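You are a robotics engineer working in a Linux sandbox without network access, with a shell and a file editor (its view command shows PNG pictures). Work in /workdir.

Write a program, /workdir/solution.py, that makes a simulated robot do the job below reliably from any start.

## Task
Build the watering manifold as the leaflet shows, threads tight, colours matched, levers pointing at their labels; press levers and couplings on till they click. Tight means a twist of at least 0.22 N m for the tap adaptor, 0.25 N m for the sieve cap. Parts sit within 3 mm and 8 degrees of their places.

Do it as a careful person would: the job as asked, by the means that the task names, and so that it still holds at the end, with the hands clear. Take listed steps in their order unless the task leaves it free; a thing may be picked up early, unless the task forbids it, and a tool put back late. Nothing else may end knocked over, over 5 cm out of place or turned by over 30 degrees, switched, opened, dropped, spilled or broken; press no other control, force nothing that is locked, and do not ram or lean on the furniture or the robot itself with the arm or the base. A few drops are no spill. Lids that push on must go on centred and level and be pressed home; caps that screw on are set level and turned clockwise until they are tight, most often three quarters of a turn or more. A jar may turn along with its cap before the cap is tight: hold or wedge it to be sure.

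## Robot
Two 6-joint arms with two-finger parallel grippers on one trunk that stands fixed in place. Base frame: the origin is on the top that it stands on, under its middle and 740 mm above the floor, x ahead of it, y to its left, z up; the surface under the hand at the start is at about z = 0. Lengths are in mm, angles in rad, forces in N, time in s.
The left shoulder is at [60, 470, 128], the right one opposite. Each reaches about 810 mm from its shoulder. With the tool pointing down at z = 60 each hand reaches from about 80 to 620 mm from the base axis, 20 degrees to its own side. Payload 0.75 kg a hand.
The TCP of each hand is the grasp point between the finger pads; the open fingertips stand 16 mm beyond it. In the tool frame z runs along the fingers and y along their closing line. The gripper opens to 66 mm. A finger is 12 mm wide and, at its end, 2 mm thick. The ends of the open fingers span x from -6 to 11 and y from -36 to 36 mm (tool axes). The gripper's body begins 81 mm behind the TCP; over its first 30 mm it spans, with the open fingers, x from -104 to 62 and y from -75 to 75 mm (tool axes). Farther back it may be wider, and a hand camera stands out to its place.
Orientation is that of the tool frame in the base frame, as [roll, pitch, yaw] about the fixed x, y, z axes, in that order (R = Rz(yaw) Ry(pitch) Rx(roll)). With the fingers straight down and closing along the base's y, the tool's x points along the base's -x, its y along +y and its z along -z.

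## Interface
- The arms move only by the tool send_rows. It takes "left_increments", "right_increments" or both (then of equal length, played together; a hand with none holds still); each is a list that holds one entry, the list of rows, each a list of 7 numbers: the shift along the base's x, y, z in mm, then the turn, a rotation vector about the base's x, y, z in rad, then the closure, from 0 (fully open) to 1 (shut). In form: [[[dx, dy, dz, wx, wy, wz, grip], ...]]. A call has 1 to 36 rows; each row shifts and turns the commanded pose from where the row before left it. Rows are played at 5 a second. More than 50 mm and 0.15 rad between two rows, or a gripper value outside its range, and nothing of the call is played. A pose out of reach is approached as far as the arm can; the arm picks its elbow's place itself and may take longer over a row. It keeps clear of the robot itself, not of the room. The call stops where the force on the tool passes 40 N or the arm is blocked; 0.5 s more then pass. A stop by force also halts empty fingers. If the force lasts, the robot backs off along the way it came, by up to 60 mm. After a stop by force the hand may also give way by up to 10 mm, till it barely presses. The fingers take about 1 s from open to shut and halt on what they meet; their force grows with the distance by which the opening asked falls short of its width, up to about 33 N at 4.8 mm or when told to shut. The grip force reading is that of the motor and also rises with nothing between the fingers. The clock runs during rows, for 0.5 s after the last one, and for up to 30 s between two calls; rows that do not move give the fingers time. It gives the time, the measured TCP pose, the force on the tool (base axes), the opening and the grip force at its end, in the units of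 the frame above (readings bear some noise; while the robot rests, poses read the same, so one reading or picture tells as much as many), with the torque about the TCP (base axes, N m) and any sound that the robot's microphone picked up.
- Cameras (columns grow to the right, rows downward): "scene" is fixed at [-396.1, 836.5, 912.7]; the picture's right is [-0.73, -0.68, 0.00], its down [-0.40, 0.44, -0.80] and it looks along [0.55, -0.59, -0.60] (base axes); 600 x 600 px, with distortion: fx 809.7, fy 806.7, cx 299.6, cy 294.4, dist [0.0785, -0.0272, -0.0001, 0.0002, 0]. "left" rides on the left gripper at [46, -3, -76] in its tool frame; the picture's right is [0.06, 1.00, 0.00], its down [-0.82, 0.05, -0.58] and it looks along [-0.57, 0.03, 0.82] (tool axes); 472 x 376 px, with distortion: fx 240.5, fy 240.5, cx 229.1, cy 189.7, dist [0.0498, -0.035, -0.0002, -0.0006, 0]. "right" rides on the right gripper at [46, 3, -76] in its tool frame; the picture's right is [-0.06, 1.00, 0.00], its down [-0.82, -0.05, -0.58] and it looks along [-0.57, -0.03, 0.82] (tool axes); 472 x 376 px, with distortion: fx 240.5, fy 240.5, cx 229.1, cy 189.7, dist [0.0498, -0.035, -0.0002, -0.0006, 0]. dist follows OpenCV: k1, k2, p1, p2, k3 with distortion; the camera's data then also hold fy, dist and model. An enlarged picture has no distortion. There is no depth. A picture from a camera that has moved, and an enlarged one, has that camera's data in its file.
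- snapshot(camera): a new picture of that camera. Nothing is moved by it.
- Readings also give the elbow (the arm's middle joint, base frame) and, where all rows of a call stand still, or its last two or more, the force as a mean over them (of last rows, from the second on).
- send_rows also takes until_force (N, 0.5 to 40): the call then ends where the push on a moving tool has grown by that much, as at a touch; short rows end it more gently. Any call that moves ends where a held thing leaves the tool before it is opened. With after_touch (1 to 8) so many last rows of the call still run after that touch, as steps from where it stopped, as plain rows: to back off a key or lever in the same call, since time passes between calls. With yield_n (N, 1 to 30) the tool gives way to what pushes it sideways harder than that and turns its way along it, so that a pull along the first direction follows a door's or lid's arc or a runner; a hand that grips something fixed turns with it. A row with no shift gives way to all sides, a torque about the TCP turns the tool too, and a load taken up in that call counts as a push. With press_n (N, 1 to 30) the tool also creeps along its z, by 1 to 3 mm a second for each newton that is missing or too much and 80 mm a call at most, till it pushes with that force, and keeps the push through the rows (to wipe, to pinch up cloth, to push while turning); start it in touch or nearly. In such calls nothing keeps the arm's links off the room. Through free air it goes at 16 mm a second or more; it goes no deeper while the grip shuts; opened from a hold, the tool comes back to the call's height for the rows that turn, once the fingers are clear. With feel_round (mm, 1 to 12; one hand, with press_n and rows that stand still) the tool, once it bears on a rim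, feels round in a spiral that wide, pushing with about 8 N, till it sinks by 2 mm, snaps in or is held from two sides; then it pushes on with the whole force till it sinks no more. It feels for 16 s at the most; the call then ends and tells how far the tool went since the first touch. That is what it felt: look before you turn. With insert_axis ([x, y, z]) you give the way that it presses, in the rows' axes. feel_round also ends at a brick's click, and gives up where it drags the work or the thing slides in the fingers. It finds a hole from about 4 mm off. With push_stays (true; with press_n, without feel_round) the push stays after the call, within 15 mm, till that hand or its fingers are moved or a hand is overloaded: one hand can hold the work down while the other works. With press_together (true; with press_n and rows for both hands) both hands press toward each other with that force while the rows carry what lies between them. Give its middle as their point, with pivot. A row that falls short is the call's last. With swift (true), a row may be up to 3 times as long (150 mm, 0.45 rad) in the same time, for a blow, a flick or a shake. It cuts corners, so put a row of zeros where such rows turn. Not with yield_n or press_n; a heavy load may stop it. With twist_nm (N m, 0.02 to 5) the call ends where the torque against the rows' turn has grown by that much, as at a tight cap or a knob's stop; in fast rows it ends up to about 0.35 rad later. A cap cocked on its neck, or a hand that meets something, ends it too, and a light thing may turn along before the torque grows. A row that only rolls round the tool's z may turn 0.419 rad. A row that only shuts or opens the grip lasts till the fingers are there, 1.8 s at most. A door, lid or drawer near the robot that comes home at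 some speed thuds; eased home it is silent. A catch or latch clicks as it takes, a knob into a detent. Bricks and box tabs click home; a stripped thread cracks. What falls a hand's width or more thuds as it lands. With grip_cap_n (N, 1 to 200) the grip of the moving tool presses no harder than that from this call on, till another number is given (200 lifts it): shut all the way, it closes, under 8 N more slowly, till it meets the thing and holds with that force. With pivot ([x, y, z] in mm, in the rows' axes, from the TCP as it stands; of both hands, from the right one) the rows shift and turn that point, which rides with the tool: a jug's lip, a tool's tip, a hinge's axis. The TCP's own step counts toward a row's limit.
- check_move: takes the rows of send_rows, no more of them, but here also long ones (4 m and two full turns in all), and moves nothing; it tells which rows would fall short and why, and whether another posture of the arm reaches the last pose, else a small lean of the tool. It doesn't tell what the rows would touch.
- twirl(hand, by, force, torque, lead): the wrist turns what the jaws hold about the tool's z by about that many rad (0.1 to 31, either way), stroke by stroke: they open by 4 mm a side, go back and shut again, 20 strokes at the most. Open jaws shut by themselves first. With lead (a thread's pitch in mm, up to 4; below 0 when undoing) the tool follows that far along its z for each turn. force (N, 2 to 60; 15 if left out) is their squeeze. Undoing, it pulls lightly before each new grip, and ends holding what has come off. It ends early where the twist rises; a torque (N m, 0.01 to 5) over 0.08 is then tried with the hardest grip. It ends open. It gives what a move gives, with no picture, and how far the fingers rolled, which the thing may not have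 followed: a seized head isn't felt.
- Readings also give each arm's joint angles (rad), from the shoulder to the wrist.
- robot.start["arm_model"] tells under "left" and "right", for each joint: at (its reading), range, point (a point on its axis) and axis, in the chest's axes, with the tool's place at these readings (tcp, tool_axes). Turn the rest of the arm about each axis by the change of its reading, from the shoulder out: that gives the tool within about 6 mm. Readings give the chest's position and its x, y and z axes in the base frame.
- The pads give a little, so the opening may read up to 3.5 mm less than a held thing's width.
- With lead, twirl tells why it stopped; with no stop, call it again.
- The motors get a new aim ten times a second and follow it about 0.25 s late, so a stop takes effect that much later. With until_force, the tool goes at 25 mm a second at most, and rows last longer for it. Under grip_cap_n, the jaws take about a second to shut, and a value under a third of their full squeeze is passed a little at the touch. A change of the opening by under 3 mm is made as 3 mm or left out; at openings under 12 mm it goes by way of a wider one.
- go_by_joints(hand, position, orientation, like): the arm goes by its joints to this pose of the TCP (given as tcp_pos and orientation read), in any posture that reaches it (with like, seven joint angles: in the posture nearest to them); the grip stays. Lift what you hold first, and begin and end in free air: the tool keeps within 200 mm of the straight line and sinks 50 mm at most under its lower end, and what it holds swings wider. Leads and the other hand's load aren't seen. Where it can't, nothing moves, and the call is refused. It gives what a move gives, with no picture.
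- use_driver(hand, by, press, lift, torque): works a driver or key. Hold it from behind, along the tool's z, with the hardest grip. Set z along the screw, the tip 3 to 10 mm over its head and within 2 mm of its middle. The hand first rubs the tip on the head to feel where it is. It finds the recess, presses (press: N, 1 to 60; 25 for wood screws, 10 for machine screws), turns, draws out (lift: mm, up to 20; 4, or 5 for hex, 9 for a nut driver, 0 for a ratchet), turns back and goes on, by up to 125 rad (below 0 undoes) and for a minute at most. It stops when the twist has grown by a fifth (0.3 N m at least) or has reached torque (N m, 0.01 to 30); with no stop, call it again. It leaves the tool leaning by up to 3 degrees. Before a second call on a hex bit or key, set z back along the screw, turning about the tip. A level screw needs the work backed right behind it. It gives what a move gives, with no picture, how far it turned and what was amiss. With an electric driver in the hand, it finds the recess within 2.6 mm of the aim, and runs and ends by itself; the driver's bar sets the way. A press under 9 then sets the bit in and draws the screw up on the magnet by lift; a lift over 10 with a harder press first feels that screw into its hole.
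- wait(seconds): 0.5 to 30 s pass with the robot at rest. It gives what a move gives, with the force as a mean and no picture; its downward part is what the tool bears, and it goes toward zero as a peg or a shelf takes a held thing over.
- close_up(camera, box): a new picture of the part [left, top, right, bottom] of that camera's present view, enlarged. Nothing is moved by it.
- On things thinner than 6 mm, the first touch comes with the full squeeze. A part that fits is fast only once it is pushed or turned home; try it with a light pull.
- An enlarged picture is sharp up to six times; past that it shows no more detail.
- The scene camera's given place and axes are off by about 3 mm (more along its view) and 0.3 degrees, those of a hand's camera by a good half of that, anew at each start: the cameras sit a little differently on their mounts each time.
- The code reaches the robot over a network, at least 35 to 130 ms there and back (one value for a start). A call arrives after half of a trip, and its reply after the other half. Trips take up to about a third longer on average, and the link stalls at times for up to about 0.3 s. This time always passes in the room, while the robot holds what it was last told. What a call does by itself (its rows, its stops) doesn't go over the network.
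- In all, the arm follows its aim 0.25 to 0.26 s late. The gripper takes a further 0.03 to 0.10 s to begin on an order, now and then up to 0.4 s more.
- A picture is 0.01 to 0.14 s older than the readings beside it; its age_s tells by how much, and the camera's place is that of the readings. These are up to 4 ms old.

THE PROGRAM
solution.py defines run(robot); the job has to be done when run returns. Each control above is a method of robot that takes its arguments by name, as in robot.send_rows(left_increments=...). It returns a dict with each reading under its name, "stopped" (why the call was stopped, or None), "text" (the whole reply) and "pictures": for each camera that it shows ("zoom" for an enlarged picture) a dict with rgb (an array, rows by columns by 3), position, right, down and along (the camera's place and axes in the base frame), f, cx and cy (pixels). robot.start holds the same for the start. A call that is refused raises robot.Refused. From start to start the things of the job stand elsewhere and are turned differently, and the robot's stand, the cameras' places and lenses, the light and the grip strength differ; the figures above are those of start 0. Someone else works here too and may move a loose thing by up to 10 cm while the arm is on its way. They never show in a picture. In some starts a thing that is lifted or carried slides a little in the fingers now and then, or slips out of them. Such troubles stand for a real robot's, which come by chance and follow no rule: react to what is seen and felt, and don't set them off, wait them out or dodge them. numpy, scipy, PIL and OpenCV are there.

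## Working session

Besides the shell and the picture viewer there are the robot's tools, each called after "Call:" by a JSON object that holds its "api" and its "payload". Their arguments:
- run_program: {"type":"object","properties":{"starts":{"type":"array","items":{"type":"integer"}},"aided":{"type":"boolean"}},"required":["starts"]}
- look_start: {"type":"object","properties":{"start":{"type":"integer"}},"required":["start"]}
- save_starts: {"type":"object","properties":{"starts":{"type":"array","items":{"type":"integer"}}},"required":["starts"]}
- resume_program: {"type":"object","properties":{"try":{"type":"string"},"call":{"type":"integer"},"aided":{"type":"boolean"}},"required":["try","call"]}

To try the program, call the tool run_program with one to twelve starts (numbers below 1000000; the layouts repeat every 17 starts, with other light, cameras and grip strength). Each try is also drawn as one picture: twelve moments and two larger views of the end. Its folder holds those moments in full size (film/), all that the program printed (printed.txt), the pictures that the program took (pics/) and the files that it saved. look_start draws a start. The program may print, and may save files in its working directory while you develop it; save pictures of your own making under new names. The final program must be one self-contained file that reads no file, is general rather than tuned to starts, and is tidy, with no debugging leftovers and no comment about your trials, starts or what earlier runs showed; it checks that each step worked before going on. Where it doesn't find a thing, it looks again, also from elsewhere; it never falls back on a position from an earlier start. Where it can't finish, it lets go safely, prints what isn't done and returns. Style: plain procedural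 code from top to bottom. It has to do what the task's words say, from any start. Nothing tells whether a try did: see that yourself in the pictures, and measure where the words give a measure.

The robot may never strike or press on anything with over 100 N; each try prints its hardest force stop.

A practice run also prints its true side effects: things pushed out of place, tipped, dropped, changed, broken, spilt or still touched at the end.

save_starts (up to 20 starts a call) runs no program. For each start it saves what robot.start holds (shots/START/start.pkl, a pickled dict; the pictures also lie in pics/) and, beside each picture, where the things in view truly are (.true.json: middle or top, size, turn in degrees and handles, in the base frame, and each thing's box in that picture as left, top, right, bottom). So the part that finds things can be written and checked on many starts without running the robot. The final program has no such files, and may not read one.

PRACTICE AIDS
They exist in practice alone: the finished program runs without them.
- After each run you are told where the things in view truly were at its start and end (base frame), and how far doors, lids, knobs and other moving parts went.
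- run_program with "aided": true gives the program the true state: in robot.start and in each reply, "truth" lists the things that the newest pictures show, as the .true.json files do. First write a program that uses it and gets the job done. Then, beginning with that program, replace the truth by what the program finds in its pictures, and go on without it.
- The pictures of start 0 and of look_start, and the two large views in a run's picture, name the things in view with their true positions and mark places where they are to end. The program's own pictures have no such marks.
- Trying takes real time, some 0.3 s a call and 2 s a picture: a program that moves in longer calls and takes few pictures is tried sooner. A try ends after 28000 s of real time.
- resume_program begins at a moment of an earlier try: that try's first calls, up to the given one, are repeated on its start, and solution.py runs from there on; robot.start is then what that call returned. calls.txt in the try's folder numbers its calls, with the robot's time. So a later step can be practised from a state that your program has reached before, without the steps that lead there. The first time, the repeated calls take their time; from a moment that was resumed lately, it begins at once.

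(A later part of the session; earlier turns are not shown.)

```bash
cd /workdir && cat src/e_find.py
```

```text
# ---------------------------------------------------------------- finding the board and calibrating the arms

# Views of the board for the calibration: turn about the vertical, lean about x and y, distance.
CALIBRATION_VIEWS = [(0, 0, 0, 300), (0, 0, 0, 215), (0.7, 0, 0, 220), (1.4, 0, 0, 230), (1.1, 0.3, 0.1, 240),
                     (0.2, -0.3, -0.3, 230), (-0.6, 0.25, -0.2, 230), (-1.4, 0, 0, 225), (-1.0, -0.25, 0.15, 290),
                     (-0.1, 0.1, 0.25, 230)]


def picture(job, camera, box=None):
    """A view from a camera, placed by the calibration. Its "hand" holds what that camera's hand hides."""
    height, width = job.robot.start["pictures"][camera]["rgb"].shape[:2]
    box = [0, 0, width, height] if box is None else box
    view = make_view(job.robot.close_up(camera=camera, box=box)["pictures"]["zoom"], job.levels.get(camera, 110.0))
    view["name"], view["hand"], job.levels[camera] = camera, [], view["level"]
    if camera in job.arms:
        arm = job.arms[camera]
        view["eye"] = tool_pose(arm) @ mount(arm.errors)
        view["camera"] = view["eye"] @ inverse(arm.reading) @ view["camera"]
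        view["hand"] = [(finger_solids(arm.width), tool_pose(arm))]
    return view


def zoom(job, camera, middle, radius):
    """An enlarged view of what lies within a radius of a point, or None where that is out of the camera's sight."""
    data = job.robot.start["pictures"][camera]
    lens = pose(data["position"], np.transpose([data["right"], data["down"], data["along"]]))
    if camera in job.arms:
        arm = job.arms[camera]
        lens = tool_pose(arm) @ mount(arm.errors) @ inverse(arm.first_reading) @ lens
    local, size = apply(inverse(lens), middle), np.array(data["rgb"].shape[1::-1])
    spot = local[:2] / max(local[2], 1) * data["f"] + [data["cx"], data["cy"]]
    if local[2] < 20 or (spot < 0).any() or (spot > size).any():
        return None
    half = size / 2 * np.clip(2 * data["f"] * radius * length(local) / local[2] ** 2 / size[1], 1 / 6, 1)
    spot = np.clip(spot, half, size - half)
    return picture(job, camera, [int(round(value)) for value in (*(spot - half), *(spot + half))])


def cover(view, bodies, margin=0):
    """The pixels of a view that these bodies cover."""
    mask = np.zeros(view["size"][::-1], np.uint8)
    for solids, place in bodies:
        for part in solids:
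            corners = apply(place, part["points"])
            corners = corners[apply(inverse(view["camera"]), corners)[:, 2] > 5]
            if len(corners) > 2:
                cv2.fillConvexPoly(mask, cv2.convexHull(np.clip(project(view, corners), -2e4, 2e4).astype(np.int32)), 1)
    return cv2.dilate(mask, np.ones((2 * margin + 1,) * 2, np.uint8)) > 0


def locate(views, marks, xs, ys, yaws, known=()):
    """The pose on the table at which a thing's marks suit their colours best, and how well they do."""
    grid = np.stack(np.meshgrid(xs, ys, [0.0]), -1).reshape(-1, 1, 3)
    scores = np.zeros((len(yaws), len(grid)))
    for view in views:
        hidden = cover(view, view["hand"] + list(known))
        for colour, sign, spots in marks:
            image = np.where(hidden, 0, sign * likeness(view, colour) - 0.3 * (sign > 0))
            image = cv2.GaussianBlur(image.astype(np.float32), (0, 0), 2.0)
            image[[0, -1]], image[:, [0, -1]] = 0, 0
            for number, yaw in enumerate(yaws):
                scores[number] += sample(image, project(view, grid + np.array(spots) @ turn(Z * yaw).T)).sum(1)
    number, cell = np.unravel_index(scores.argmax(), scores.shape)
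    return pose(grid[cell, 0], turn(Z * yaws[number])), scores.max() / sum(len(spots) for _, _, spots in marks)


def calibrate(job):
    """Finds the board's pose and the arms' errors that best explain all sightings of the board."""
    board = job.fixtures["board"][1]
    arm_spread = [0.02, 0.01, 0.01, 0.04, 0.03, 0.06, 2, 2, 2, 0.004, 0.004, 0.004, 3]
    spread = np.array([100, 100, 0.5] + 2 * arm_spread)

    def misses(values):
        place, result = pose((*values[:2], 0), turn(Z * values[2])), [values[3:] / spread[3:]]
        for hand, joints, seen, weight in job.sightings:
            errors = values[3:].reshape(2, -1)[HANDS.index(hand)]
            miss = inverse(tool_pose(job.arms[hand], joints, errors) @ mount(errors)) @ place @ inverse(seen)
            result.append(weight @ np.append(miss[:3, 3], turn_of(miss)))
        return np.concatenate(result)

    first = np.concatenate([board[:2, 3], [heading(board[:3, 0])]] + [job.arms[hand].errors for hand in HANDS])
    values = least_squares(misses, first, x_scale=spread, loss="soft_l1", f_scale=3, max_nfev=6).x
    job.fixtures["board"] = (BOARD, pose((*values[:2], 0), turn(Z * values[2])))
    for hand, errors in zip(HANDS, values[3:].reshape(2, -1)):
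        job.arms[hand].errors = errors


def sight_board(job, arm, view):
    """Fits the board in a hand's view and takes that into the calibration."""
    place, share = job.fixtures["board"][1], 0
    for reach in (45, 10, 6):
        place, share, information = fit(view, BOARD, place, view["hand"], [15] * 3 + [0.08] * 3, view["eye"], reach)
    if share < 0.55:
        return False
    doubt = np.linalg.inv(information + 1e-3 * np.eye(6)) + np.diag([0.2] * 3 + [0.001] * 3) ** 2
    job.sightings.append((arm.hand, arm.joints, inverse(view["eye"]) @ place, np.linalg.cholesky(np.linalg.inv(doubt)).T))
    calibrate(job)
    return True


def find_board(job, arm):
    """Looks over the table till the board is in sight, then calibrates this arm on it from several sides."""
    side = SIDE[arm.hand]
    for x, y in ((230, 70), (230, 250), (120, 0), (330, 120), (300, 400)):
        travel(job, arm, pose((x, side * y, 280), DOWN))
        view, known = picture(job, arm.hand), job.fixtures.get("board")
        if not known:
            place, score = locate([view], BOARD_MARKS, np.arange(150, 560, 6), np.arange(-400, 400, 6), np.arange(-0.4, 0.41, 0.05))
            job.fixtures["board"] = (BOARD, place)
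        if sight_board(job, arm, view):
            break
        if not known:
            del job.fixtures["board"]
    else:
        raise Trouble("the board is not to be seen")
    views = []
    for yaw, lean_x, lean_y, distance in CALIBRATION_VIEWS:
        board = job.fixtures["board"][1]
        axes = turn([lean_x, lean_y, 0]) @ turn(Z * yaw) @ DOWN
        goal = pose(apply(board, (-40, 40 + 60 * side, 30)) - axes @ (distance * unit(np.array([-0.3, 0, 1])) + [46, 0, -76]), axes)
        goal[0, 3] = min(goal[0, 3], board[0, 3] - 20)
        for _ in range(8):
            if not reachable(arm, goal, 0.1):
                goal[1, 3] += 20 * side
        if reachable(arm, goal):
            travel(job, arm, goal)
            view = picture(job, arm.hand)
            views += [view] * sight_board(job, arm, view)
    if len(views) < 5:
        raise Trouble(f"the {arm.hand} arm could not be calibrated")
    return views[3:]


def find_bystanders(job, views):
    """The leaflet's stand and the flower pot are tall enough to be in the gripper's way."""
    board, steps = job.fixtures["board"], np.arange(-12, 13, 3)
    x, y = board[1][:2, 3]
    for name, solids, marks, xs, ys, yaws in (
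            ("leaflet", LEAFLET, LEAFLET_MARKS, (x + 50, x + 330), (y - 300, y + 300), np.arange(-0.3, 0.31, 0.05)),
            ("pot", POT, POT_MARKS, (100, 640), (-850, 850), [0.0]),
            ("tray", TRAY, TRAY_MARKS, (100, 700), (-900, 900), np.arange(-0.3, 0.31, 0.1))):
        place, score = locate(views, marks, np.arange(*xs, 10), np.arange(*ys, 12), yaws, [board])
        if score > 0.1:
            yaws = heading(place[:3, 0]) + steps / 200
            job.fixtures[name] = (solids, locate(views, marks, place[0, 3] + steps, place[1, 3] + steps, yaws, [board])[0])


# ---------------------------------------------------------------- finding the parts

COUNTS = {("sieve", "plain"): 1, ("cap", "plain"): 1, ("valve", "plain"): 4, ("adaptor", "plain"): 4,
          **{(kind, colour): 1 for kind in ("lever", "coupling") for colour in COLOURS}}
SHAPES = {key: part_solids(*key) for key in COUNTS}


def corners_of(solids):
    return np.vstack([part["points"] for part in solids])


def middle_of(solids, place):
    corners = corners_of(solids)
    return apply(place, (corners.min(0) + corners.max(0)) / 2)


def resting(solids, axes, spot):
    """The pose of a part with these axes that rests on the table with its middle over a spot."""
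    place = pose((0, 0, -(corners_of(solids) @ axes.T)[:, 2].min()), axes)
    return shifted(place, (np.append(spot[:2], 0) - middle_of(solids, place)) * [1, 1, 0])


def postures(kind, fallen):
    """The ways in which a part may be turned as it rests on the table."""
    yaws = [turn(Z * angle) for angle in np.arange(16) * np.pi / 8]
    if kind == "lever":
        return [yaw @ turn(X * roll) for yaw in yaws for roll in ((0, np.pi / 2, -np.pi / 2, np.pi) if fallen else (0,))]
    lying = [yaw @ turn(Y * np.pi / 2) for yaw in yaws] if fallen or kind == "coupling" else []
    return [np.eye(3)] + lying[:8 if kind == "sieve" else 16] + [turn(Y * np.pi)] * (fallen and kind != "sieve")


def agreement(view, solids, place, others):
    """How well the colours inside a body's outline suit it, and how much of it is in plain view."""
    flat = project(view, apply(place, corners_of(solids)))
    pixels = flat.min(0) + np.mgrid[0.02:1:0.04, 0.02:1:0.04].reshape(2, -1).T * np.ptp(flat, axis=0)
    whole = cast(view, pixels, [(solids, place)])[0]
    pixels = pixels[(whole >= 0) & ((pixels > 0) & (pixels < view["size"] - 1)).all(1)]
    first = cast(view, pixels, [(solids, place)] + others)[0]
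    values = np.concatenate([sample(likeness(view, part["colour"]), pixels[first == number])[:, 0]
                             for number, part in enumerate(solids) if (first == number).any()] + [[0]])
    return values.mean(), len(values) / max((whole >= 0).sum(), 1)


def near_to(bodies, point, distance=130):
    return [(solids, place) for solids, place in bodies if len(solids) > 3 or len(solids) == 1 or length(place[:3, 3] - point) < distance]


def match(view, solids, start, others, spread, reach, plain=0.85, about=None):
    """Fits a part from an expected pose. Returns its pose and a score from 0 to 1."""
    about = pose(middle_of(solids, start)) if about is None else about
    place, share, _ = fit(view, solids, start, others, spread, about, reach)
    if 0.2 < share < 0.75:
        place, share, _ = fit(view, solids, place, others, spread, about, 10)
    suits, visible = agreement(view, solids, place, others)
    tested = len(outline(view, solids, place, others)[0]) / max(len(outline(view, solids, place, [])[0]), 1)
    return place, share * min(suits / 0.8, 1) * min(visible / plain, tested / (0.8 * plain), 1)


def identify(job, view, spot, keys, fallen):
    """The part that best explains what a view shows at a spot: its key, pose and score."""
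    others = view["hand"] + near_to(bodies_of(job), spot)
    reach = 14 * view["f"] / length(spot - view["camera"][:3, 3])
    trials = []
    for key in keys:
        for axes in postures(key[0], fallen):
            start = resting(SHAPES[key], axes, spot)
            start = shifted(start, (on_plane(view, project(view, spot), middle_of(SHAPES[key], start)[2]) - spot) * [1, 1, 0])
            points, normals, colours, _ = outline(view, SHAPES[key], start, others, 10.0)
            if len(points) > 15:
                trials.append((best_shift(view, points, normals, colours, reach, reach / 20)[1], key, start))
    results = [(key, *match(view, SHAPES[key], start, others, [15, 15, 2.5, 0.01, 0.01, 0.3], reach))
               for _, key, start in sorted(trials, key=lambda trial: -trial[0])[:5]]
    return max(results, key=lambda result: result[2], default=(None, None, 0))


def scan(job, camera, fallen=False, around=None):
    """Adds the parts that a camera sees and that are not yet known, all of them or those around a point."""
    view, tried = picture(job, camera), []
    eye = view["camera"][:3, 3]
    for colour in ("plain",) + COLOURS:
        keys = [key for key in COUNTS if key[1] == colour]
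        found = True
        while found:
            found = False
            mask = (likeness(view, colour) > 0.5) & ~cover(view, view["hand"] + bodies_of(job), 2)
            mask = cv2.morphologyEx(mask.astype(np.uint8), cv2.MORPH_OPEN, np.ones((3, 3), np.uint8))
            _, _, stats, centres = cv2.connectedComponentsWithStats(mask)
            for area, centre in zip(stats[1:, cv2.CC_STAT_AREA], centres[1:]):
                spot = on_plane(view, centre, 15)
                way = spot - eye
                size = area * (way @ view["camera"][:3, 2]) ** 3 / length(way) / view["f"] ** 2
                if not (130 < size < 6000 and -60 < spot[0] < 720 and abs(spot[1]) < 760 and way[2] < -0.5 * length(way)):
                    continue
                if any(length(spot - other) < 5 for other in tried) or around is not None and length(spot - around) > 220:
                    continue
                tried.append(spot)
                close = zoom(job, camera, spot, 45)
                key, place, score = identify(job, close, spot, keys, fallen) if close else (None, None, 0)
                found |= bool(score > 0.55 and note_part(job, key, place, score))
    return view


def note_part(job, key, place, score):
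    """Keeps a sighting of a part, unless it clashes with a fixed thing or with a better sighting."""
    middle = middle_of(SHAPES[key], place)
    clashing = [part for part in job.parts if length(middle_of(part.solids, part.place) - middle) < 22]
    if gap(middle[None], job.fixtures.values()) < -4 or any(part.score > score for part in clashing):
        return False
    for part in clashing:
        forget(job, part)
    job.parts.append(SimpleNamespace(key=key, kind=key[0], solids=SHAPES[key], place=place, score=score))
    return True


def forget(job, part):
    job.parts = [other for other in job.parts if other is not part]


def missing(job):
    return [key for key in COUNTS if sum(part.key == key for part in job.parts) < job.needed[key]]


def look_from(job, arm, spot, yaw, fallen, around=None):
    """Scans the table with the tool over a spot, or as near to that as the arm reaches."""
    goal = pose((*spot[:2], 270), turn(Z * yaw) @ DOWN)
    out = unit((goal[:3, 3] - arm.shoulder) * [1, 1, 0])
    for step in (0, -25, 25, -50, 50, -75, -100, -130, -160):
        if reachable(arm, shifted(goal, step * out), 0.05):
            travel(job, arm, shifted(goal, step * out))
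            return [scan(job, arm.hand, fallen, around)]
    return []


# Where a hand looks from to survey its side of the table: x, y outward, and its turn outward.
SURVEY_VIEWS = [(200, 60, 0), (310, 170, 0.1), (290, 150, 1.57), (300, 380, 1.57), (400, 400, 0), (240, 200, -2.9), (330, 560, 1.57)]
FURTHER_VIEWS = [(400, 200, -0.6), (430, 330, 0.6), (330, 330, -1.57), (180, 120, -1.57), (260, 300, 2.6), (430, 540, 0),
                 (270, 560, 2.6), (280, 380, 0), (130, 250, -1.0)]


def survey(job, hand, stations, fallen=False, thorough=True):
    """Scans from all these stations or, if not thorough, till no part is missing."""
    views = []
    for x, y, yaw in stations:
        if thorough or missing(job):
            views += look_from(job, take_turn(job, hand), (x, SIDE[hand] * y), SIDE[hand] * yaw, fallen)
    return views


def nearest_hand(job, spot):
    return min(HANDS, key=lambda hand: length(job.arms[hand].shoulder - spot))


def search_around(job, spot):
    """Looks for what is missing near the spot where it was last known: from several sides, also if it has fallen over."""
    arm = take_turn(job, nearest_hand(job, spot))
    for swerve, fallen in ((0, False), (1.6, False), (-1.6, False), (0, True), (1.2, True), (-1.2, True)):
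        if missing(job):
            yaw = heading(spot - arm.shoulder) + swerve
            look_from(job, arm, spot - turn(Z * yaw) @ (70 * X), yaw, fallen, spot)


def search_everywhere(job, fallen):
    for hand in HANDS:
        survey(job, hand, FURTHER_VIEWS + SURVEY_VIEWS * fallen, fallen, False)
    if missing(job):
        for arm in job.arms.values():
            park(job, arm)
        scan(job, "scene", fallen)
```

```bash
cd /workdir && cat src/f_handle.py src/g_plan.py
```

```text
# ---------------------------------------------------------------- picking up and putting down

# A part's width across the grip, the height on it of the grip's middle, and how far the fingertips reach past that.
GRIPS = {"sieve": (31, 40, 5.5), "cap": (54.4, 14, 8), "valve": (21, 18.5, 3), "adaptor": (37.5, 12, 7),
         "lever": (20, 9, 3.5), "coupling": (30, 14, 6)}
LEVER_LENGTH, FINGERTIP = 46.0, 16.0
# How much wider than the part the fingers open.
PLAY = 12.0
# The fingers lean about their closing line; at the tipping lean a quarter turn just keeps the gripper off the table.
PLAIN_LEANS, TIPPING_LEAN = (0.0, -0.25, 0.25, -0.5, 0.5), 0.66


def tips_left(place):
    """How many quarter turns a part in this pose is from standing upright."""
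    return int(round(np.arccos(np.clip(place[2, 2], -1, 1)) / (np.pi / 2)))


def grasps(part, place, leans):
    """Poses of the tool, in the part's frame, that hold it. A lying round part may also be taken from its side."""
    _, height, beyond = GRIPS[part.kind]
    sites, rolls = [((0, 0, height), angle) for angle in np.arange(24) * np.pi / 12], (0.0,)
    if part.kind == "lever":
        sites = [((0, 0, height) if quarter % 2 else (-13, 0, 8), heading(place[:3, 0]) + quarter * np.pi / 2)
                 for quarter in range(0, 4, 2 if tips_left(place) else 1)]
    elif tips_left(place) == 1:
        sites = [((0, 0, min(height, 28)), heading(place[:3, 2]) + side * np.pi / 2) for side in (-1, 1)]
        rolls = (0.0, -0.3, 0.3)
    floor = apply(place, corners_of(part.solids))[:, 2].min()
    for (middle, angle), lean, roll in product(sites, leans, rolls):
        middle, line = apply(place, middle), turn(Z * angle) @ X
        down = turn(line * lean) @ -Z
        axes = turn(place[:3, 2] * roll) @ np.transpose([np.cross(line, down), line, down])
        drop = 6 * abs(axes[2, 0]) + (GRIPS[part.kind][0] + PLAY) / 2 * abs(axes[2, 1])
        depth = min(beyond, (middle[2] - floor - 3 - drop) / -axes[2, 2])
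        yield inverse(place) @ pose(middle + axes[:, 2] * (depth - FINGERTIP), axes)


def breadth(part, grasp):
    return LEVER_LENGTH if part.kind == "lever" and abs(grasp[0, 1]) > 0.7 else GRIPS[part.kind][0]


def backed(tool, distance):
    return shifted(tool, -distance * tool[:3, 2])


def room_at(arm, tool, width, bodies, rise=15):
    """The gap that the hand keeps as it comes to a grasp along its fingers; -inf if that is out of reach."""
    if not all(reachable(arm, near, 0.03) for near in (tool, backed(tool, 30), shifted(tool, rise * Z))):
        return -np.inf
    points = hand_points(min(width + PLAY, 66))
    if apply(tool, points[points[:, 2] < -70])[:, 2].min() < 6:
        return -np.inf
    return gap(np.vstack([apply(tool, points), apply(backed(tool, 45), points)]), bodies + [arm.keep_out], 15)


def strain(arm, tool):
    """How awkward a pose is for the arm, in mm of room that it is worth."""
    joints = joints_for(arm, tool)
    tight = np.maximum(0.4 - np.minimum(joints - LOWEST, HIGHEST - joints), 0).sum()
    return 25 * tight + 20 * np.arccos(min(-tool[2, 2], 1)) + abs(joints[5] - joints[0])


def clear_grasps(job, part, place, leans):
    """The arms and grasps that have room to take a part from a place, the easiest first. leans holds each hand's."""
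    bodies, options = bodies_of(job, part), []
    for hand in leans:
        arm = job.arms[hand]
        for grasp in grasps(part, place, leans[hand]):
            room = room_at(arm, place @ grasp, breadth(part, grasp), bodies)
            if room > 0:
                variety = 6 * job.setbacks * job.dice.random()
                options.append((strain(arm, place @ grasp) - room - 3 * min(room, 5) + variety, arm, grasp))
    return [option[1:] for option in sorted(options, key=lambda option: option[0])]


def look_at(job, arm, part, reach):
    """Finds a known part anew in the hand's camera, within reach mm of where it was."""
    middle = middle_of(part.solids, part.place)
    view = zoom(job, arm.hand, middle, 28 + reach)
    if not view:
        return False
    others = view["hand"] + near_to(bodies_of(job, part), middle)
    yaw = 1e-3 if part.kind != "lever" and tips_left(part.place) != 1 else 0.015 * reach
    place, score = match(view, part.solids, part.place, others, [reach, reach, 2, 1e-3, 1e-3, yaw],
                         reach * view["f"] / length(middle - view["camera"][:3, 3]), 0.5)
    if score > 0.55:
        part.place = place
    return score > 0.55


def held_pose(arm):
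    return tool_pose(arm) @ arm.load.in_hand


def holds(arm):
    return arm.load is not None and -4.5 < arm.width - arm.load.width < 2.5


def look_in_hand(job, arm):
    """Measures how the held part sits between the fingers. Tells whether it was seen there."""
    part, tool = arm.load, tool_pose(arm)
    if not holds(arm):
        raise Trouble(f"the {part.kind} has slipped out of the fingers")
    start = tool @ part.gripped
    view = zoom(job, arm.hand, middle_of(part.solids, start), 0.63 * length(np.ptp(corners_of(part.solids), axis=0)))
    about = pose(apply(tool, (0, 0, 8)), tool[:3, :3])
    for slid, spread, reach in ((False, [1.5, 1.5, 1.5, 0.01, 0.015, 0.01], 12), (True, [5, 1.5, 5, 0.02, 0.2, 0.02], 50)):
        place, score = match(view, part.solids, start, view["hand"], spread, reach, 0.3, about)
        if score > 0.6:
            part.in_hand = inverse(tool) @ place
            part.gripped = part.in_hand if slid else part.gripped
            return True
    return False


def close_on(job, arm, part):
    arm.load = part
    part.gripped = part.in_hand = inverse(tool_pose(arm)) @ part.place
    set_opening(job, arm, 0)
    if not holds(arm):
        raise Trouble(f"the fingers closed to {arm.width} mm on the {part.kind}")


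def pick(job, arm, part, grasp):
    """Takes a part with this grasp, looking again on the way down in case it has been moved."""
    take_turn(job, arm.hand)
    part.width, tool = breadth(part, grasp), part.place @ grasp
    arm.opening = min(part.width + PLAY, 66)
    travel(job, arm, raised(arm, tool, 70, -tool[:3, 2]))
    for reach, back in ((22, 30), (5, 8)):
        if not look_at(job, arm, part, reach):
            forget(job, part)
            job.lost = middle_of(part.solids, part.place)
            raise Trouble(f"the {part.kind} is no longer where it was")
        move(job, arm, raised(arm, part.place @ grasp, back, -tool[:3, 2]))
    settle(job, arm, part.place @ grasp)
    part.origin = part.place
    close_on(job, arm, part)
    part.in_hand[1, 3] = inverse(grasp)[1, 3]


def lift(job, arm):
    move(job, arm, raised(arm, tool_pose(arm), 30))
    look_in_hand(job, arm)


def draw_back(job, arm, opening):
    """Takes the push off, opens the fingers so far and draws them away."""
    ease_off(job, arm)
    set_opening(job, arm, opening, True)
    tool = tool_pose(arm)
    move(job, arm, raised(arm, tool, 45, -tool[:3, 2]))


def let_go(job, arm):
    part = arm.load
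    part.place, arm.load = held_pose(arm), None
    draw_back(job, arm, part.width + PLAY)


def sink(job, arm, goal, highest, free):
    """Lowers the tool step by step over a pose till something bears it. Down to free it is in free air."""
    for height in np.arange(highest, -11, -2.5):
        creep(job, arm, shifted(goal, height * Z), height < free)
        if arm.push > TOUCH:
            break


def put_down(job, arm, place):
    """Sets the held part on the table, levelled as far as the hand has room for that."""
    part, bodies = arm.load, bodies_of(job)
    planned = place @ inverse(part.in_hand)
    travel(job, arm, raised(arm, planned, 35))
    look_in_hand(job, arm)
    goal = place @ inverse(part.in_hand)
    if room_at(arm, goal, part.width, bodies) < 0:
        goal = resting(part.solids, (planned @ part.in_hand)[:3, :3], middle_of(part.solids, place)) @ inverse(part.in_hand)
    move(job, arm, shifted(goal, 6 * Z))
    sink(job, arm, goal, 3, 0)
    let_go(job, arm)
    part.place = shifted(place, (part.place[:3, 3] - place[:3, 3]) * [1, 1, 0])


def free_spots(job, part, arms):
    """Free spots on the table, first those that are handy for all these arms."""
    bodies = bodies_of(job, part)
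    ring = np.array([(r * np.cos(a), r * np.sin(a), z) for r in (0, 15, 30) for a in np.arange(8) * np.pi / 4 for z in (6, 30)])
    spots = [np.array((x, y, 0.0)) for x in range(100, 420, 25) for y in range(-400, 401, 25)]
    spots.sort(key=lambda spot: max(max(abs(length((spot - arm.shoulder)[:2]) - 400), 30) for arm in arms)
               + 0.1 * length(spot - part.place[:3, 3]))
    return (spot for spot in spots if gap(ring + spot, bodies) > 12)


def set_downs(job, arm, part, grasp, axes, taker):
    """Poses with these axes, at any heading, in which an arm with this grasp can set a part on the table."""
    bodies = bodies_of(job, part)
    for spot in islice(free_spots(job, part, [arm, taker]), 24):
        places = [resting(part.solids, turn(Z * yaw) @ axes, spot) for yaw in np.arange(16) * np.pi / 8]
        options = [(room_at(arm, place @ grasp, breadth(part, grasp), bodies), place) for place in places]
        options = sorted(((strain(arm, place @ grasp) - room, place) for room, place in options if room > 9), key=lambda option: option[0])
        alike = part.kind != "lever" and abs(axes[2, 2]) > 0.9
        yield from (place for _, place in options[:1 if alike else None])


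# ---------------------------------------------------------------- bringing a part to the arm that can fit it

def seat_pose(job, seat, board=None):
    return (job.fixtures["board"][1] if board is None else board) @ pose((*seat.spot, seat.home))


def seating(job, arm, part, grasp, seat):
    """The easiest turn of a part on its seat for an arm that holds it with this grasp; None if there is none."""
    bodies, options = bodies_of(job, part), []
    for yaw in [0.0] if part.kind == "lever" else np.arange(16) * np.pi / 8:
        turning = pose(axes=turn(Z * yaw))
        tool = seat_pose(job, seat) @ turning @ grasp
        room = room_at(arm, tool, GRIPS[part.kind][0], bodies, seat.entry - seat.home + 14)
        if room > 0:
            options.append((strain(arm, tool) + 2 * abs(wrapped(heading(-tool[:3, 0]))) - room, turning))
    return min(options, key=lambda option: option[0], default=(0, None))[1]


def can_fit(job, arm, part, grasp, seat):
    return breadth(part, grasp) == GRIPS[part.kind][0] and seating(job, arm, part, grasp, seat) is not None


def seat_leans(job, part, seat):
    """The hands that can put a part on this seat, each with the leans of the fingers at which it can."""
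    leans = {hand: [lean for lean in PLAIN_LEANS[:1 if seat.twist else 3]
                    if any(can_fit(job, arm, part, grasp, seat) for grasp in islice(grasps(part, np.eye(4), [lean]), 4))]
             for hand, arm in job.arms.items()}
    return {hand: leans[hand] for hand in HANDS if leans[hand]}


def direct_way(job, part, place, seat):
    """An arm and a grasp that take a part from a place straight to its seat, or None."""
    ways = clear_grasps(job, part, place, seat.leans) if tips_left(place) == 0 else []
    return next(((arm, grasp) for arm, grasp in ways if can_fit(job, arm, part, grasp, seat)), None)


def tippings(job, part, place, hands):
    """Arms and grasps that can turn a part a quarter toward upright, with the axes that it then has."""
    ways = [(arm, grasp, turn(unit((place @ grasp)[:3, 1] * [1, 1, 0]) * -np.pi / 2) @ place[:3, :3])
            for arm, grasp in clear_grasps(job, part, place, dict.fromkeys(hands, [TIPPING_LEAN]))]
    return [way for way in ways if tips_left(way[2]) < tips_left(place)]


def remoteness(job, part, place, seat):
    """A rank for how much handling a part at this place still needs."""
    tips = tips_left(place)
    if tips == 0:
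        return 0 if direct_way(job, part, place, seat) else 1
    return 3 * tips + (-1 if tippings(job, part, place, seat.leans) else 0 if tippings(job, part, place, HANDS) else 1)


def plan_move(job, part, seat):
    """An arm, a grasp and a place on the table that leave a part as near as may be to a direct way."""
    moves = [way for hand in HANDS for way in tippings(job, part, part.place, [hand])[:1]]
    for hand in HANDS:
        moves += [(*way, part.place[:3, :3]) for way in clear_grasps(job, part, part.place, {hand: PLAIN_LEANS})[:3]]
    best, rank = None, remoteness(job, part, part.place, seat)
    for (arm, grasp, axes), taker in product(moves, list(seat.leans) + [None]):
        for place in set_downs(job, arm, part, grasp, axes, job.arms.get(taker, arm)):
            if rank <= max(3 * tips_left(axes) - 1, 0):
                break
            new_rank = remoteness(job, part, place, seat)
            if new_rank < rank:
                best, rank = (arm, grasp, place), new_rank
    if best is None:
        raise Trouble(f"no way is clear to take the {part.kind}")
    return best


def choose(job, seat):
    """The handiest of the parts that suit a seat."""
    if not any(part.key == seat.key for part in job.parts):
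        search_everywhere(job, True)
    parts = [part for part in job.parts if part.key == seat.key]
    if not parts:
        raise Trouble(f"no {seat.name} is to be seen")
    seat.leans = seat_leans(job, parts[0], seat)
    if not seat.leans:
        raise Trouble(f"the seat of the {seat.name} is out of reach")
    trusted = sorted(parts, key=lambda part: -part.score)[:job.needed[seat.key]]
    return min(trusted, key=lambda part: (not on_seat(job, part, seat), remoteness(job, part, part.place, seat),
                                          min(length(part.place[:3, 3] - job.arms[hand].shoulder) for hand in seat.leans)))


def on_seat(job, part, seat):
    local = inverse(seat_pose(job, seat)) @ part.place
    return length(local[:2, 3]) < 6 and local[2, 2] > 0.95 and -4 < local[2, 3] < seat.entry - seat.home + 4


def fetch(job, part, seat):
    """Stands a part up and hands it over by way of the table as needed; returns the arm that then holds it."""
    for _ in range(6):
        way = direct_way(job, part, part.place, seat)
        if way:
            pick(job, way[0], part, way[1])
            return way[0]
        arm, grasp, place = plan_move(job, part, seat)
        pick(job, arm, part, grasp)
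        lift(job, arm)
        put_down(job, arm, place)
    raise Trouble(f"the {part.kind} could not be brought within reach")
```

```bash
cd /workdir && cat src/h_build.py devlog.py
```

```text
# ---------------------------------------------------------------- fitting the parts

# The leaflet's steps. For each part: the heights of its underside where it meets its seat, under which it has surely
# found that, and when it is home; and the twist reading (N m) at which its thread is surely tight.
STEPS = [("sieve", SOCKET_TOP, 60.0, 50.8, 0), ("cap", SOCKET_TOP, 82.2, 74.3, 0.45),
         ("valve", NECK_TOP, 60.0, 54.2, 0), ("adaptor", 68.0, 66.3, 58.5, 0.42),
         ("lever", STEM_TOP, 40.0, 35.2, 0), ("coupling", 101.5, 87.0, 81.0, 0)]
# The parts that are pressed on, with the height of the face on which the fingertips bear.
PRESSED = {"lever": 16.0, "coupling": 36.1}
STROKE_END = 2.65
# Where to aim, try after try, if a part doesn't go in.
NUDGES = [(0, 0), (0, 0), (0, 0), (1, 0), (-1, 0), (0, 1), (0, -1), (1.3, 1.3), (-1.3, -1.3), (1.3, -1.3), (-1.3, 1.3)]


def list_seats(job):
    """All seats in the leaflet's order; within a step, those farthest from the arms come first."""
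    seats = []
    for kind, entry, engaged, home, twist in STEPS:
        spots = {"plain": (0, SOCKET_Y)} if kind in ("sieve", "cap") else {
            colour: (STEM_X * (kind == "lever"), y) for colour, y in OUTLET_Y.items()}
        step = [SimpleNamespace(key=(kind, colour if kind in PRESSED else "plain"), spot=spot, twist=twist,
                                entry=entry, engaged=engaged, home=home,
                                name=kind if colour == "plain" else f"{kind} of the {colour} outlet")
                for colour, spot in spots.items()]
        seats += sorted(step, key=lambda seat: abs(seat_pose(job, seat)[1, 3]))
    return seats


def sight_seat(job, arm, seat, hiding):
    """The seat's pose as the hand's camera sees the board from here, or else as the calibration has it."""
    solids, board = job.fixtures["board"]
    spot = apply(board, (*seat.spot, seat.entry))
    view = zoom(job, arm.hand, spot, 70)
    if view:
        place, share, _ = fit(view, solids, board, view["hand"] + hiding, [0.8] * 3 + [0.002] * 3, pose(spot), 6)
        board = place if share > 0.5 else board
    return seat_pose(job, seat, board)


def set_on(job, arm, seat):
    """Lowers the held part onto its seat, guided by the hand's camera. Returns the seat's pose."""
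    part, entry = arm.load, seat.entry - seat.home
    turning = seating(job, arm, part, inverse(part.in_hand), seat)
    if turning is None:
        raise Trouble(f"the {part.kind} sits badly in the hand")
    travel(job, arm, raised(arm, seat_pose(job, seat) @ turning @ inverse(part.in_hand), entry + 35))
    look_in_hand(job, arm)
    move(job, arm, raised(arm, seat_pose(job, seat) @ turning @ inverse(part.in_hand), entry + 12))
    for nudge in NUDGES:
        if not look_in_hand(job, arm):
            raise Trouble(f"the {part.kind} is not seen as it should be in the hand")
        home = sight_seat(job, arm, seat, [(part.solids, held_pose(arm))])
        goal = shifted(home, (*nudge, 0)) @ turning @ inverse(part.in_hand)
        job.clicked = False
        sink(job, arm, goal, entry + 8, entry - 1)
        if held_pose(arm)[2, 3] - home[2, 3] < seat.engaged - seat.home:
            return home
        ease_off(job, arm)
        move(job, arm, raised(arm, goal, entry + 11))
    raise Trouble(f"the {part.kind} doesn't go onto its seat")


def comes_off(job, arm):
    """Whether a light pull lifts the held part off its seat."""
    start = tool_pose(arm)
    for height in np.arange(2, 15, 2):
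        creep(job, arm, shifted(start, height * Z), True)
        if arm.push < -TOUCH:
            ease_off(job, arm)
            return False
    return True


def press_home(job, arm, part):
    """Presses a part down with the fingertips on its top, ever harder till it clicks."""
    axes = tool_pose(arm)[:3, :3]
    goal = pose(apply(part.place, (0, 0, PRESSED[part.kind])) - FINGERTIP * axes[:, 2], axes)
    settle(job, arm, shifted(goal, 4 * Z))
    set_opening(job, arm, 0)
    sink(job, arm, goal, 1.5, 0)
    for force in range(7, 38, 3):
        if job.clicked or arm.push > 33:
            break
        send(job, arm, [bearing(arm, pose((*goal[:2, 3], tool_pose(arm)[2, 3]), axes), force)] * 2, True)
    draw_back(job, arm, part.width + PLAY)
    if not job.clicked:
        raise Trouble(f"the {part.kind} doesn't click home")


def plumb(arm, spot):
    """The tool's pose if it stood upright over a spot, at its present height and heading."""
    tool = tool_pose(arm)
    return pose((*spot[:2], tool[2, 3]), turn(Z * (heading(tool[:3, 1]) - np.pi / 2)) @ DOWN)


def grip_anew(job, arm, home):
    """Lets go of the part on its thread, turns the hand back and takes hold again."""
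    part = arm.load
    part.place, arm.load = shifted(home, np.clip(held_pose(arm)[2, 3] - home[2, 3], 0, 7) * Z), None
    _, height, beyond = GRIPS[part.kind]
    level = part.place[2, 3] + height + FINGERTIP - beyond
    ease_off(job, arm)
    set_opening(job, arm, part.width + PLAY)
    settle(job, arm, pose((*home[:2, 3], level), plumb(arm, home[:, 3])[:3, :3]))
    aim = arm.joints + arm.slack
    send(job, arm, [np.append(aim[:5], roll) for roll in np.arange(aim[5], -STROKE_END - 0.07, -0.14)], False)
    settle(job, arm, pose((*home[:2, 3], level), plumb(arm, home[:, 3])[:3, :3]))
    close_on(job, arm, part)


def screw_tight(job, arm, seat, home):
    """Turns the held part clockwise under a light push, stroke by stroke, till the twist shows that it is tight."""
    if tool_pose(arm)[2, 2] > -np.cos(0.05):
        grip_anew(job, arm, home)
    turned_by, firm = 0.0, 0
    while turned_by < 32:
        if arm.joints[5] > STROKE_END:
            grip_anew(job, arm, home)
        step = min(0.26, STROKE_END + 0.08 - arm.joints[5]) if arm.twist < 0.16 else 0.05
        aim = bearing(arm, plumb(arm, home[:, 3]), 3)
        aim[5] = arm.joints[5] + arm.slack[5] + step
        send(job, arm, [aim], True)
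        turned_by, firm = turned_by + step, firm + (arm.twist > seat.twist - 0.1)
        if arm.twist > seat.twist and firm > 1 or firm > 9:
            return
    raise Trouble(f"the {arm.load.kind} doesn't come tight")


def sight_seated(job, arm, part, seat):
    """How far a part lies off its home, as a pose, if the hand's camera sees it on its seat."""
    home = sight_seat(job, arm, seat, [(part.solids, part.place)])
    start = shifted(home, Z * np.clip(part.place[2, 3] - home[2, 3], 0, 20))
    solids, board = job.fixtures["board"]
    view = zoom(job, arm.hand, middle_of(part.solids, start), 45)
    if not view:
        return None
    others = view["hand"] + [(solids, home @ inverse(seat_pose(job, seat)) @ board)]
    place, score = match(view, part.solids, start, others, [0.7, 0.7, 8, 0.02, 0.02, 0.05], 45, 0.15)
    return inverse(home) @ place if score > 0.4 else None


def inspect(job, arm, part, seat):
    """Looks whether a part that was let go sits home on its seat, from other sides too if it doesn't seem to."""
    start, seen = tool_pose(arm), False
    for roll in (0, 0.8, -0.8):
        if roll:
            higher = raised(arm, start, 25, -start[:3, 2]) @ pose(axes=turn(Z * roll))
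            if not reachable(arm, higher):
                continue
            travel(job, arm, higher)
        miss = sight_seated(job, arm, part, seat)
        if miss is not None:
            part.place, seen = seat_pose(job, seat) @ miss, True
            if length(miss[:2, 3]) < 2 and -3 < miss[2, 3] < 1.8 and length(turn_of(miss)[:3 if part.kind == "lever" else 2]) < 0.1:
                return
    if not seen:
        forget(job, part)
        job.lost = seat_pose(job, seat)[:3, 3]
    raise Trouble(f"the {part.kind} is not " + ("home" if seen else "seen on its seat"))


def install(job, seat):
    job.seat = seat
    part = choose(job, seat)
    seated = on_seat(job, part, seat)
    arm = fetch(job, part, seat)
    if seated and not comes_off(job, arm):
        home = sight_seat(job, arm, seat, [(part.solids, held_pose(arm))])
    else:
        lift(job, arm)
        home = set_on(job, arm, seat)
    if seat.twist:
        screw_tight(job, arm, seat, home)
    let_go(job, arm)
    if part.kind in PRESSED and not job.clicked:
        part.place[:2, 3] = home[:2, 3]
        press_home(job, arm, part)
    inspect(job, arm, part, seat)
    forget(job, part)
    job.needed[seat.key] -= 1
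    job.parts = [other for other in job.parts if job.needed[other.key]]
    solids, board = job.fixtures["board"]
    fitted = [solid(body["colour"], body["points"] + (*seat.spot, seat.home)) for body in part.solids]
    job.fixtures["board"] = (solids + fitted, board)


# ---------------------------------------------------------------- the whole job

def empty_hand(job, arm):
    """Lets go of what a hand holds where that is borne, or else sets it on the table."""
    part = arm.load
    if not holds(arm):
        forget(job, part)
        job.lost, arm.load = tool_pose(arm)[:3, 3] * [1, 1, 0], None
        set_opening(job, arm, part.width + PLAY)
        return
    part.place = held_pose(arm)
    lowest = apply(part.place, corners_of(part.solids))[:, 2].min()
    if lowest < 3 or on_seat(job, part, job.seat) and lowest < job.seat.engaged + 1:
        let_go(job, arm)
        return
    move(job, arm, raised(arm, tool_pose(arm), 20))
    axes = min(postures(part.kind, True), key=lambda axes: length(turn_of(axes.T @ part.place[:3, :3])[:2]))
    place = next(set_downs(job, arm, part, inverse(part.in_hand), axes, arm), part.origin)
    put_down(job, arm, place)


def recover(job):
    """Empties the hands after some trouble, draws them up, and looks for a part that has gone astray."""
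    for arm in job.arms.values():
        if arm.load:
            empty_hand(job, arm)
        if tool_pose(arm)[2, 3] < 130:
            draw_back(job, arm, max(arm.opening, 25))
    if job.lost is not None:
        spot, job.lost = job.lost, None
        search_around(job, spot)


def persist(job, name, step, *arguments):
    """Tries a step till it works, setting things right in between. Tells whether it did."""
    for job.setbacks in range(8):
        try:
            if job.setbacks:
                recover(job)
            step(job, *arguments)
            return True
        except (Trouble, job.robot.Refused) as trouble:
            print(f"{name}: {trouble}")
    return False


def prepare(job):
    """Calibrates both arms on the board and finds what stands on the table."""
    views = []
    for hand in HANDS:
        views += find_board(job, take_turn(job, hand))
        find_bystanders(job, views)
        views += survey(job, hand, SURVEY_VIEWS)
    find_bystanders(job, views)
    search_everywhere(job, False)


def finish(job):
    for arm in job.arms.values():
        if arm.load:
            empty_hand(job, arm)
        park(job, arm)


def run(robot):
    arms = {hand: make_arm(robot, hand) for hand in HANDS}
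    feet = {hand: (ARM_FOOT, pose(arm.shoulder * [1, 1, 0])) for hand, arm in arms.items()}
    job = SimpleNamespace(robot=robot, arms=arms, fixtures={"post": (POST, pose()), **feet}, parts=[], needed=dict(COUNTS),
                          sightings=[], levels={}, seat=None, lost=None, clicked=False, dice=np.random.default_rng(1))
    undone = ["everything"]
    if persist(job, "looking round", prepare):
        seats = list_seats(job)
        while seats and persist(job, seats[0].name, install, seats[0]):
            seats.pop(0)
        undone = [seat.name for seat in seats]
    persist(job, "taking the hands away", finish)
    print("Not done: " + ", ".join(undone) if undone else "The manifold is built.")


# ---------------------------------------------------------------- DEV ONLY
import pickle as _pk, time as _tm, traceback as _tb
np.set_printoptions(precision=2, suppress=True, linewidth=200)
class _Log:
    def __init__(s, robot):
        s.r = robot; s.start = robot.start; s.Refused = robot.Refused; s.log = []; s.n = 0; s.time = 0; s.truth = robot.start.get('truth')
        s.log.append(('start', {}, s.strip(robot.start), None))
    def strip(s, r):
        o = {k: v for k, v in r.items() if k != 'pictures'}
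        o['pictures'] = {c: {k: v for k, v in p.items() if k != 'rgb'} for c, p in r.get('pictures', {}).items()}
        return o
    def __getattr__(s, name):
        def f(**kw):
            r = getattr(s.r, name)(**kw); s.n += 1; s.time = r.get('time', s.time); s.truth = r.get('truth', s.truth); s.last = r
            s.log.append((name, kw, s.strip(r), {}))
            for l in r['text'].split('\n'):
                if any(w in l for w in ('sound', 'heard', 'click', 'thud', 'crack', 'reach', 'stopped')) and l != 'heard: snap': say('   !!', l[:200])
            return r
        return f
_D = SimpleNamespace(L=None, fits=[], notes=[], job=None)
import builtins as _bi
def say(*a):
    with open('say.txt', 'a') as f: _bi.print('[%d %.0fs]' % (_D.L.n, _D.L.time), *a, file=f)
def print(*a):
    say('PRINT', *a); _D.last_print = a[0][:60]
def _slim(bodies):
    out = []
    for s, p in bodies:
        k = [k for k, v in list(SHAPES.items()) + [('board', BOARD)] if v is s]
        if len(s) >= len(BOARD) and s[0] is BOARD[0] and not k: out.append((('board+', [(x['colour'], x['points'][::1].astype(np.float32)) for x in s[len(BOARD):]]), p)); continue
        out.append((k[0] if k else [(x['colour'], x['points']) for x in s], p))
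    return out
_picture = picture
def picture(job, camera, box=None):
    v = _picture(job, camera, box); v['n'] = _D.L.n; _D.job = job
    _D.L.log[-1][3].update(camera=v['camera'], level=v['level'], name=camera, hand=_slim(v['hand']), eye=v.get('eye'), bodies=_slim(bodies_of(job)))
    return v
_fit = fit
def fit(view, solids, start, others, spread, about=None, reach=6.0):
    r = _fit(view, solids, start, others, spread, about, reach)
    _D.fits.append(dict(n=view['n'], key=_slim([(solids, 0)])[0][0], start=start, others=_slim(others), spread=spread, about=about, reach=reach, place=r[0], share=r[1]))
    return r
_identify = identify
def identify(job, view, spot, keys, fallen, *a):
    t = _tm.process_time(); r = _identify(job, view, spot, keys, fallen, *a)
    _D.notes.append(('identify', view['n'], spot, r, _tm.process_time() - t)); return r
def _wrap(name, show):
    f = globals()[name]
    def g(*a, **k):
        t = _tm.process_time(); r = f(*a, **k); say(name, *show(r, *a, **k), *(['cpu %.0f' % (_tm.process_time() - t)] if _tm.process_time() - t > 5 else [])); return r
    globals()[name] = g
def _rel(job, arm):
    return (inverse(job.fixtures['board'][1]) @ held_pose(arm))[:3, 3]
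_wrap('prepare', lambda r, job: (missing(job), len(job.parts), sorted(job.fixtures)))
_wrap('choose', lambda r, job, seat: ('=====', seat.name, r.place[:3, 3], seat.leans))
_wrap('plan_move', lambda r, *a: (r[0].hand, r[2][:3, 3], 'tips', tips_left(r[2]), 'q', joints_for(r[0], r[2] @ r[1])))
_wrap('pick', lambda r, job, arm, part, grasp: (arm.hand, part.place[:3, 3], 'w', arm.width, 'q', arm.joints))
_wrap('look_in_hand', lambda r, job, arm: (' ', r, arm.load.in_hand[:3, 3], arm.load.in_hand[:3, 2], round(_D.fits[-1]['share'], 2)))
_wrap('sight_seat', lambda r, job, arm, seat, h: (' ', r[:3, 3] - seat_pose(job, seat)[:3, 3], round(_D.fits[-1]['share'], 2)))
_wrap('put_down', lambda r, job, arm, place: (place[:3, 3],))
_wrap('sink', lambda r, job, arm, goal, *a: ('  h %.1f' % (tool_pose(arm) - goal)[2, 3], _rel(job, arm) if arm.load else '', 'off', (tool_pose(arm) - goal)[:2, 3], arm.push))
_wrap('press_home', lambda r, job, arm, part: ([(e[2][arm.hand + '_ft_force'][2], e[2].get('heard')) if e[2].get('heard') else e[2][arm.hand + '_ft_force'][2] for e in _D.L.log[-9:-1] if e[0] == 'send_rows'],))
_wrap('comes_off', lambda r, job, arm: (r, arm.push))
_wrap('grip_anew', lambda r, job, arm, home: (_rel(job, arm), arm.width))
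_wrap('screw_tight', lambda r, job, arm, *a: (_rel(job, arm), [e[2][arm.hand + '_moment'][2] for e in _D.L.log[-8:] if e[0] == 'send_rows']))
_wrap('sight_seated', lambda r, job, arm, part, seat: (seat.name, *((None,) if r is None else (r[:3, 3], turn_of(r))), round(_D.fits[-1]['share'], 2)))
_wrap('recover', lambda r, job: (missing(job),))
_run = globals().get('main') or run
def run(robot):
    _D.L = L = _Log(robot)
    try:
        _run(L)
    except Exception:
        say('CRASH', _tb.format_exc(limit=-6)); _bi.print('CRASH')
    finally:
        j = _D.job
        _pk.dump(L.log, open('log.pkl', 'wb'))
        _pk.dump(dict(fits=_D.fits, notes=_D.notes, job=j and dict(arms={h: {k: v for k, v in vars(a).items() if k != 'load'} for h, a in j.arms.items()}, fixtures={k: v[1] for k, v in j.fixtures.items()},
                 parts=[(p.key, p.place, p.score) for p in j.parts], sightings=j.sightings)), open('dev.pkl', 'wb'))
        say('end; cpu %.0f' % _tm.process_time()); _bi.print(getattr(_D, 'last_print', ''))
```

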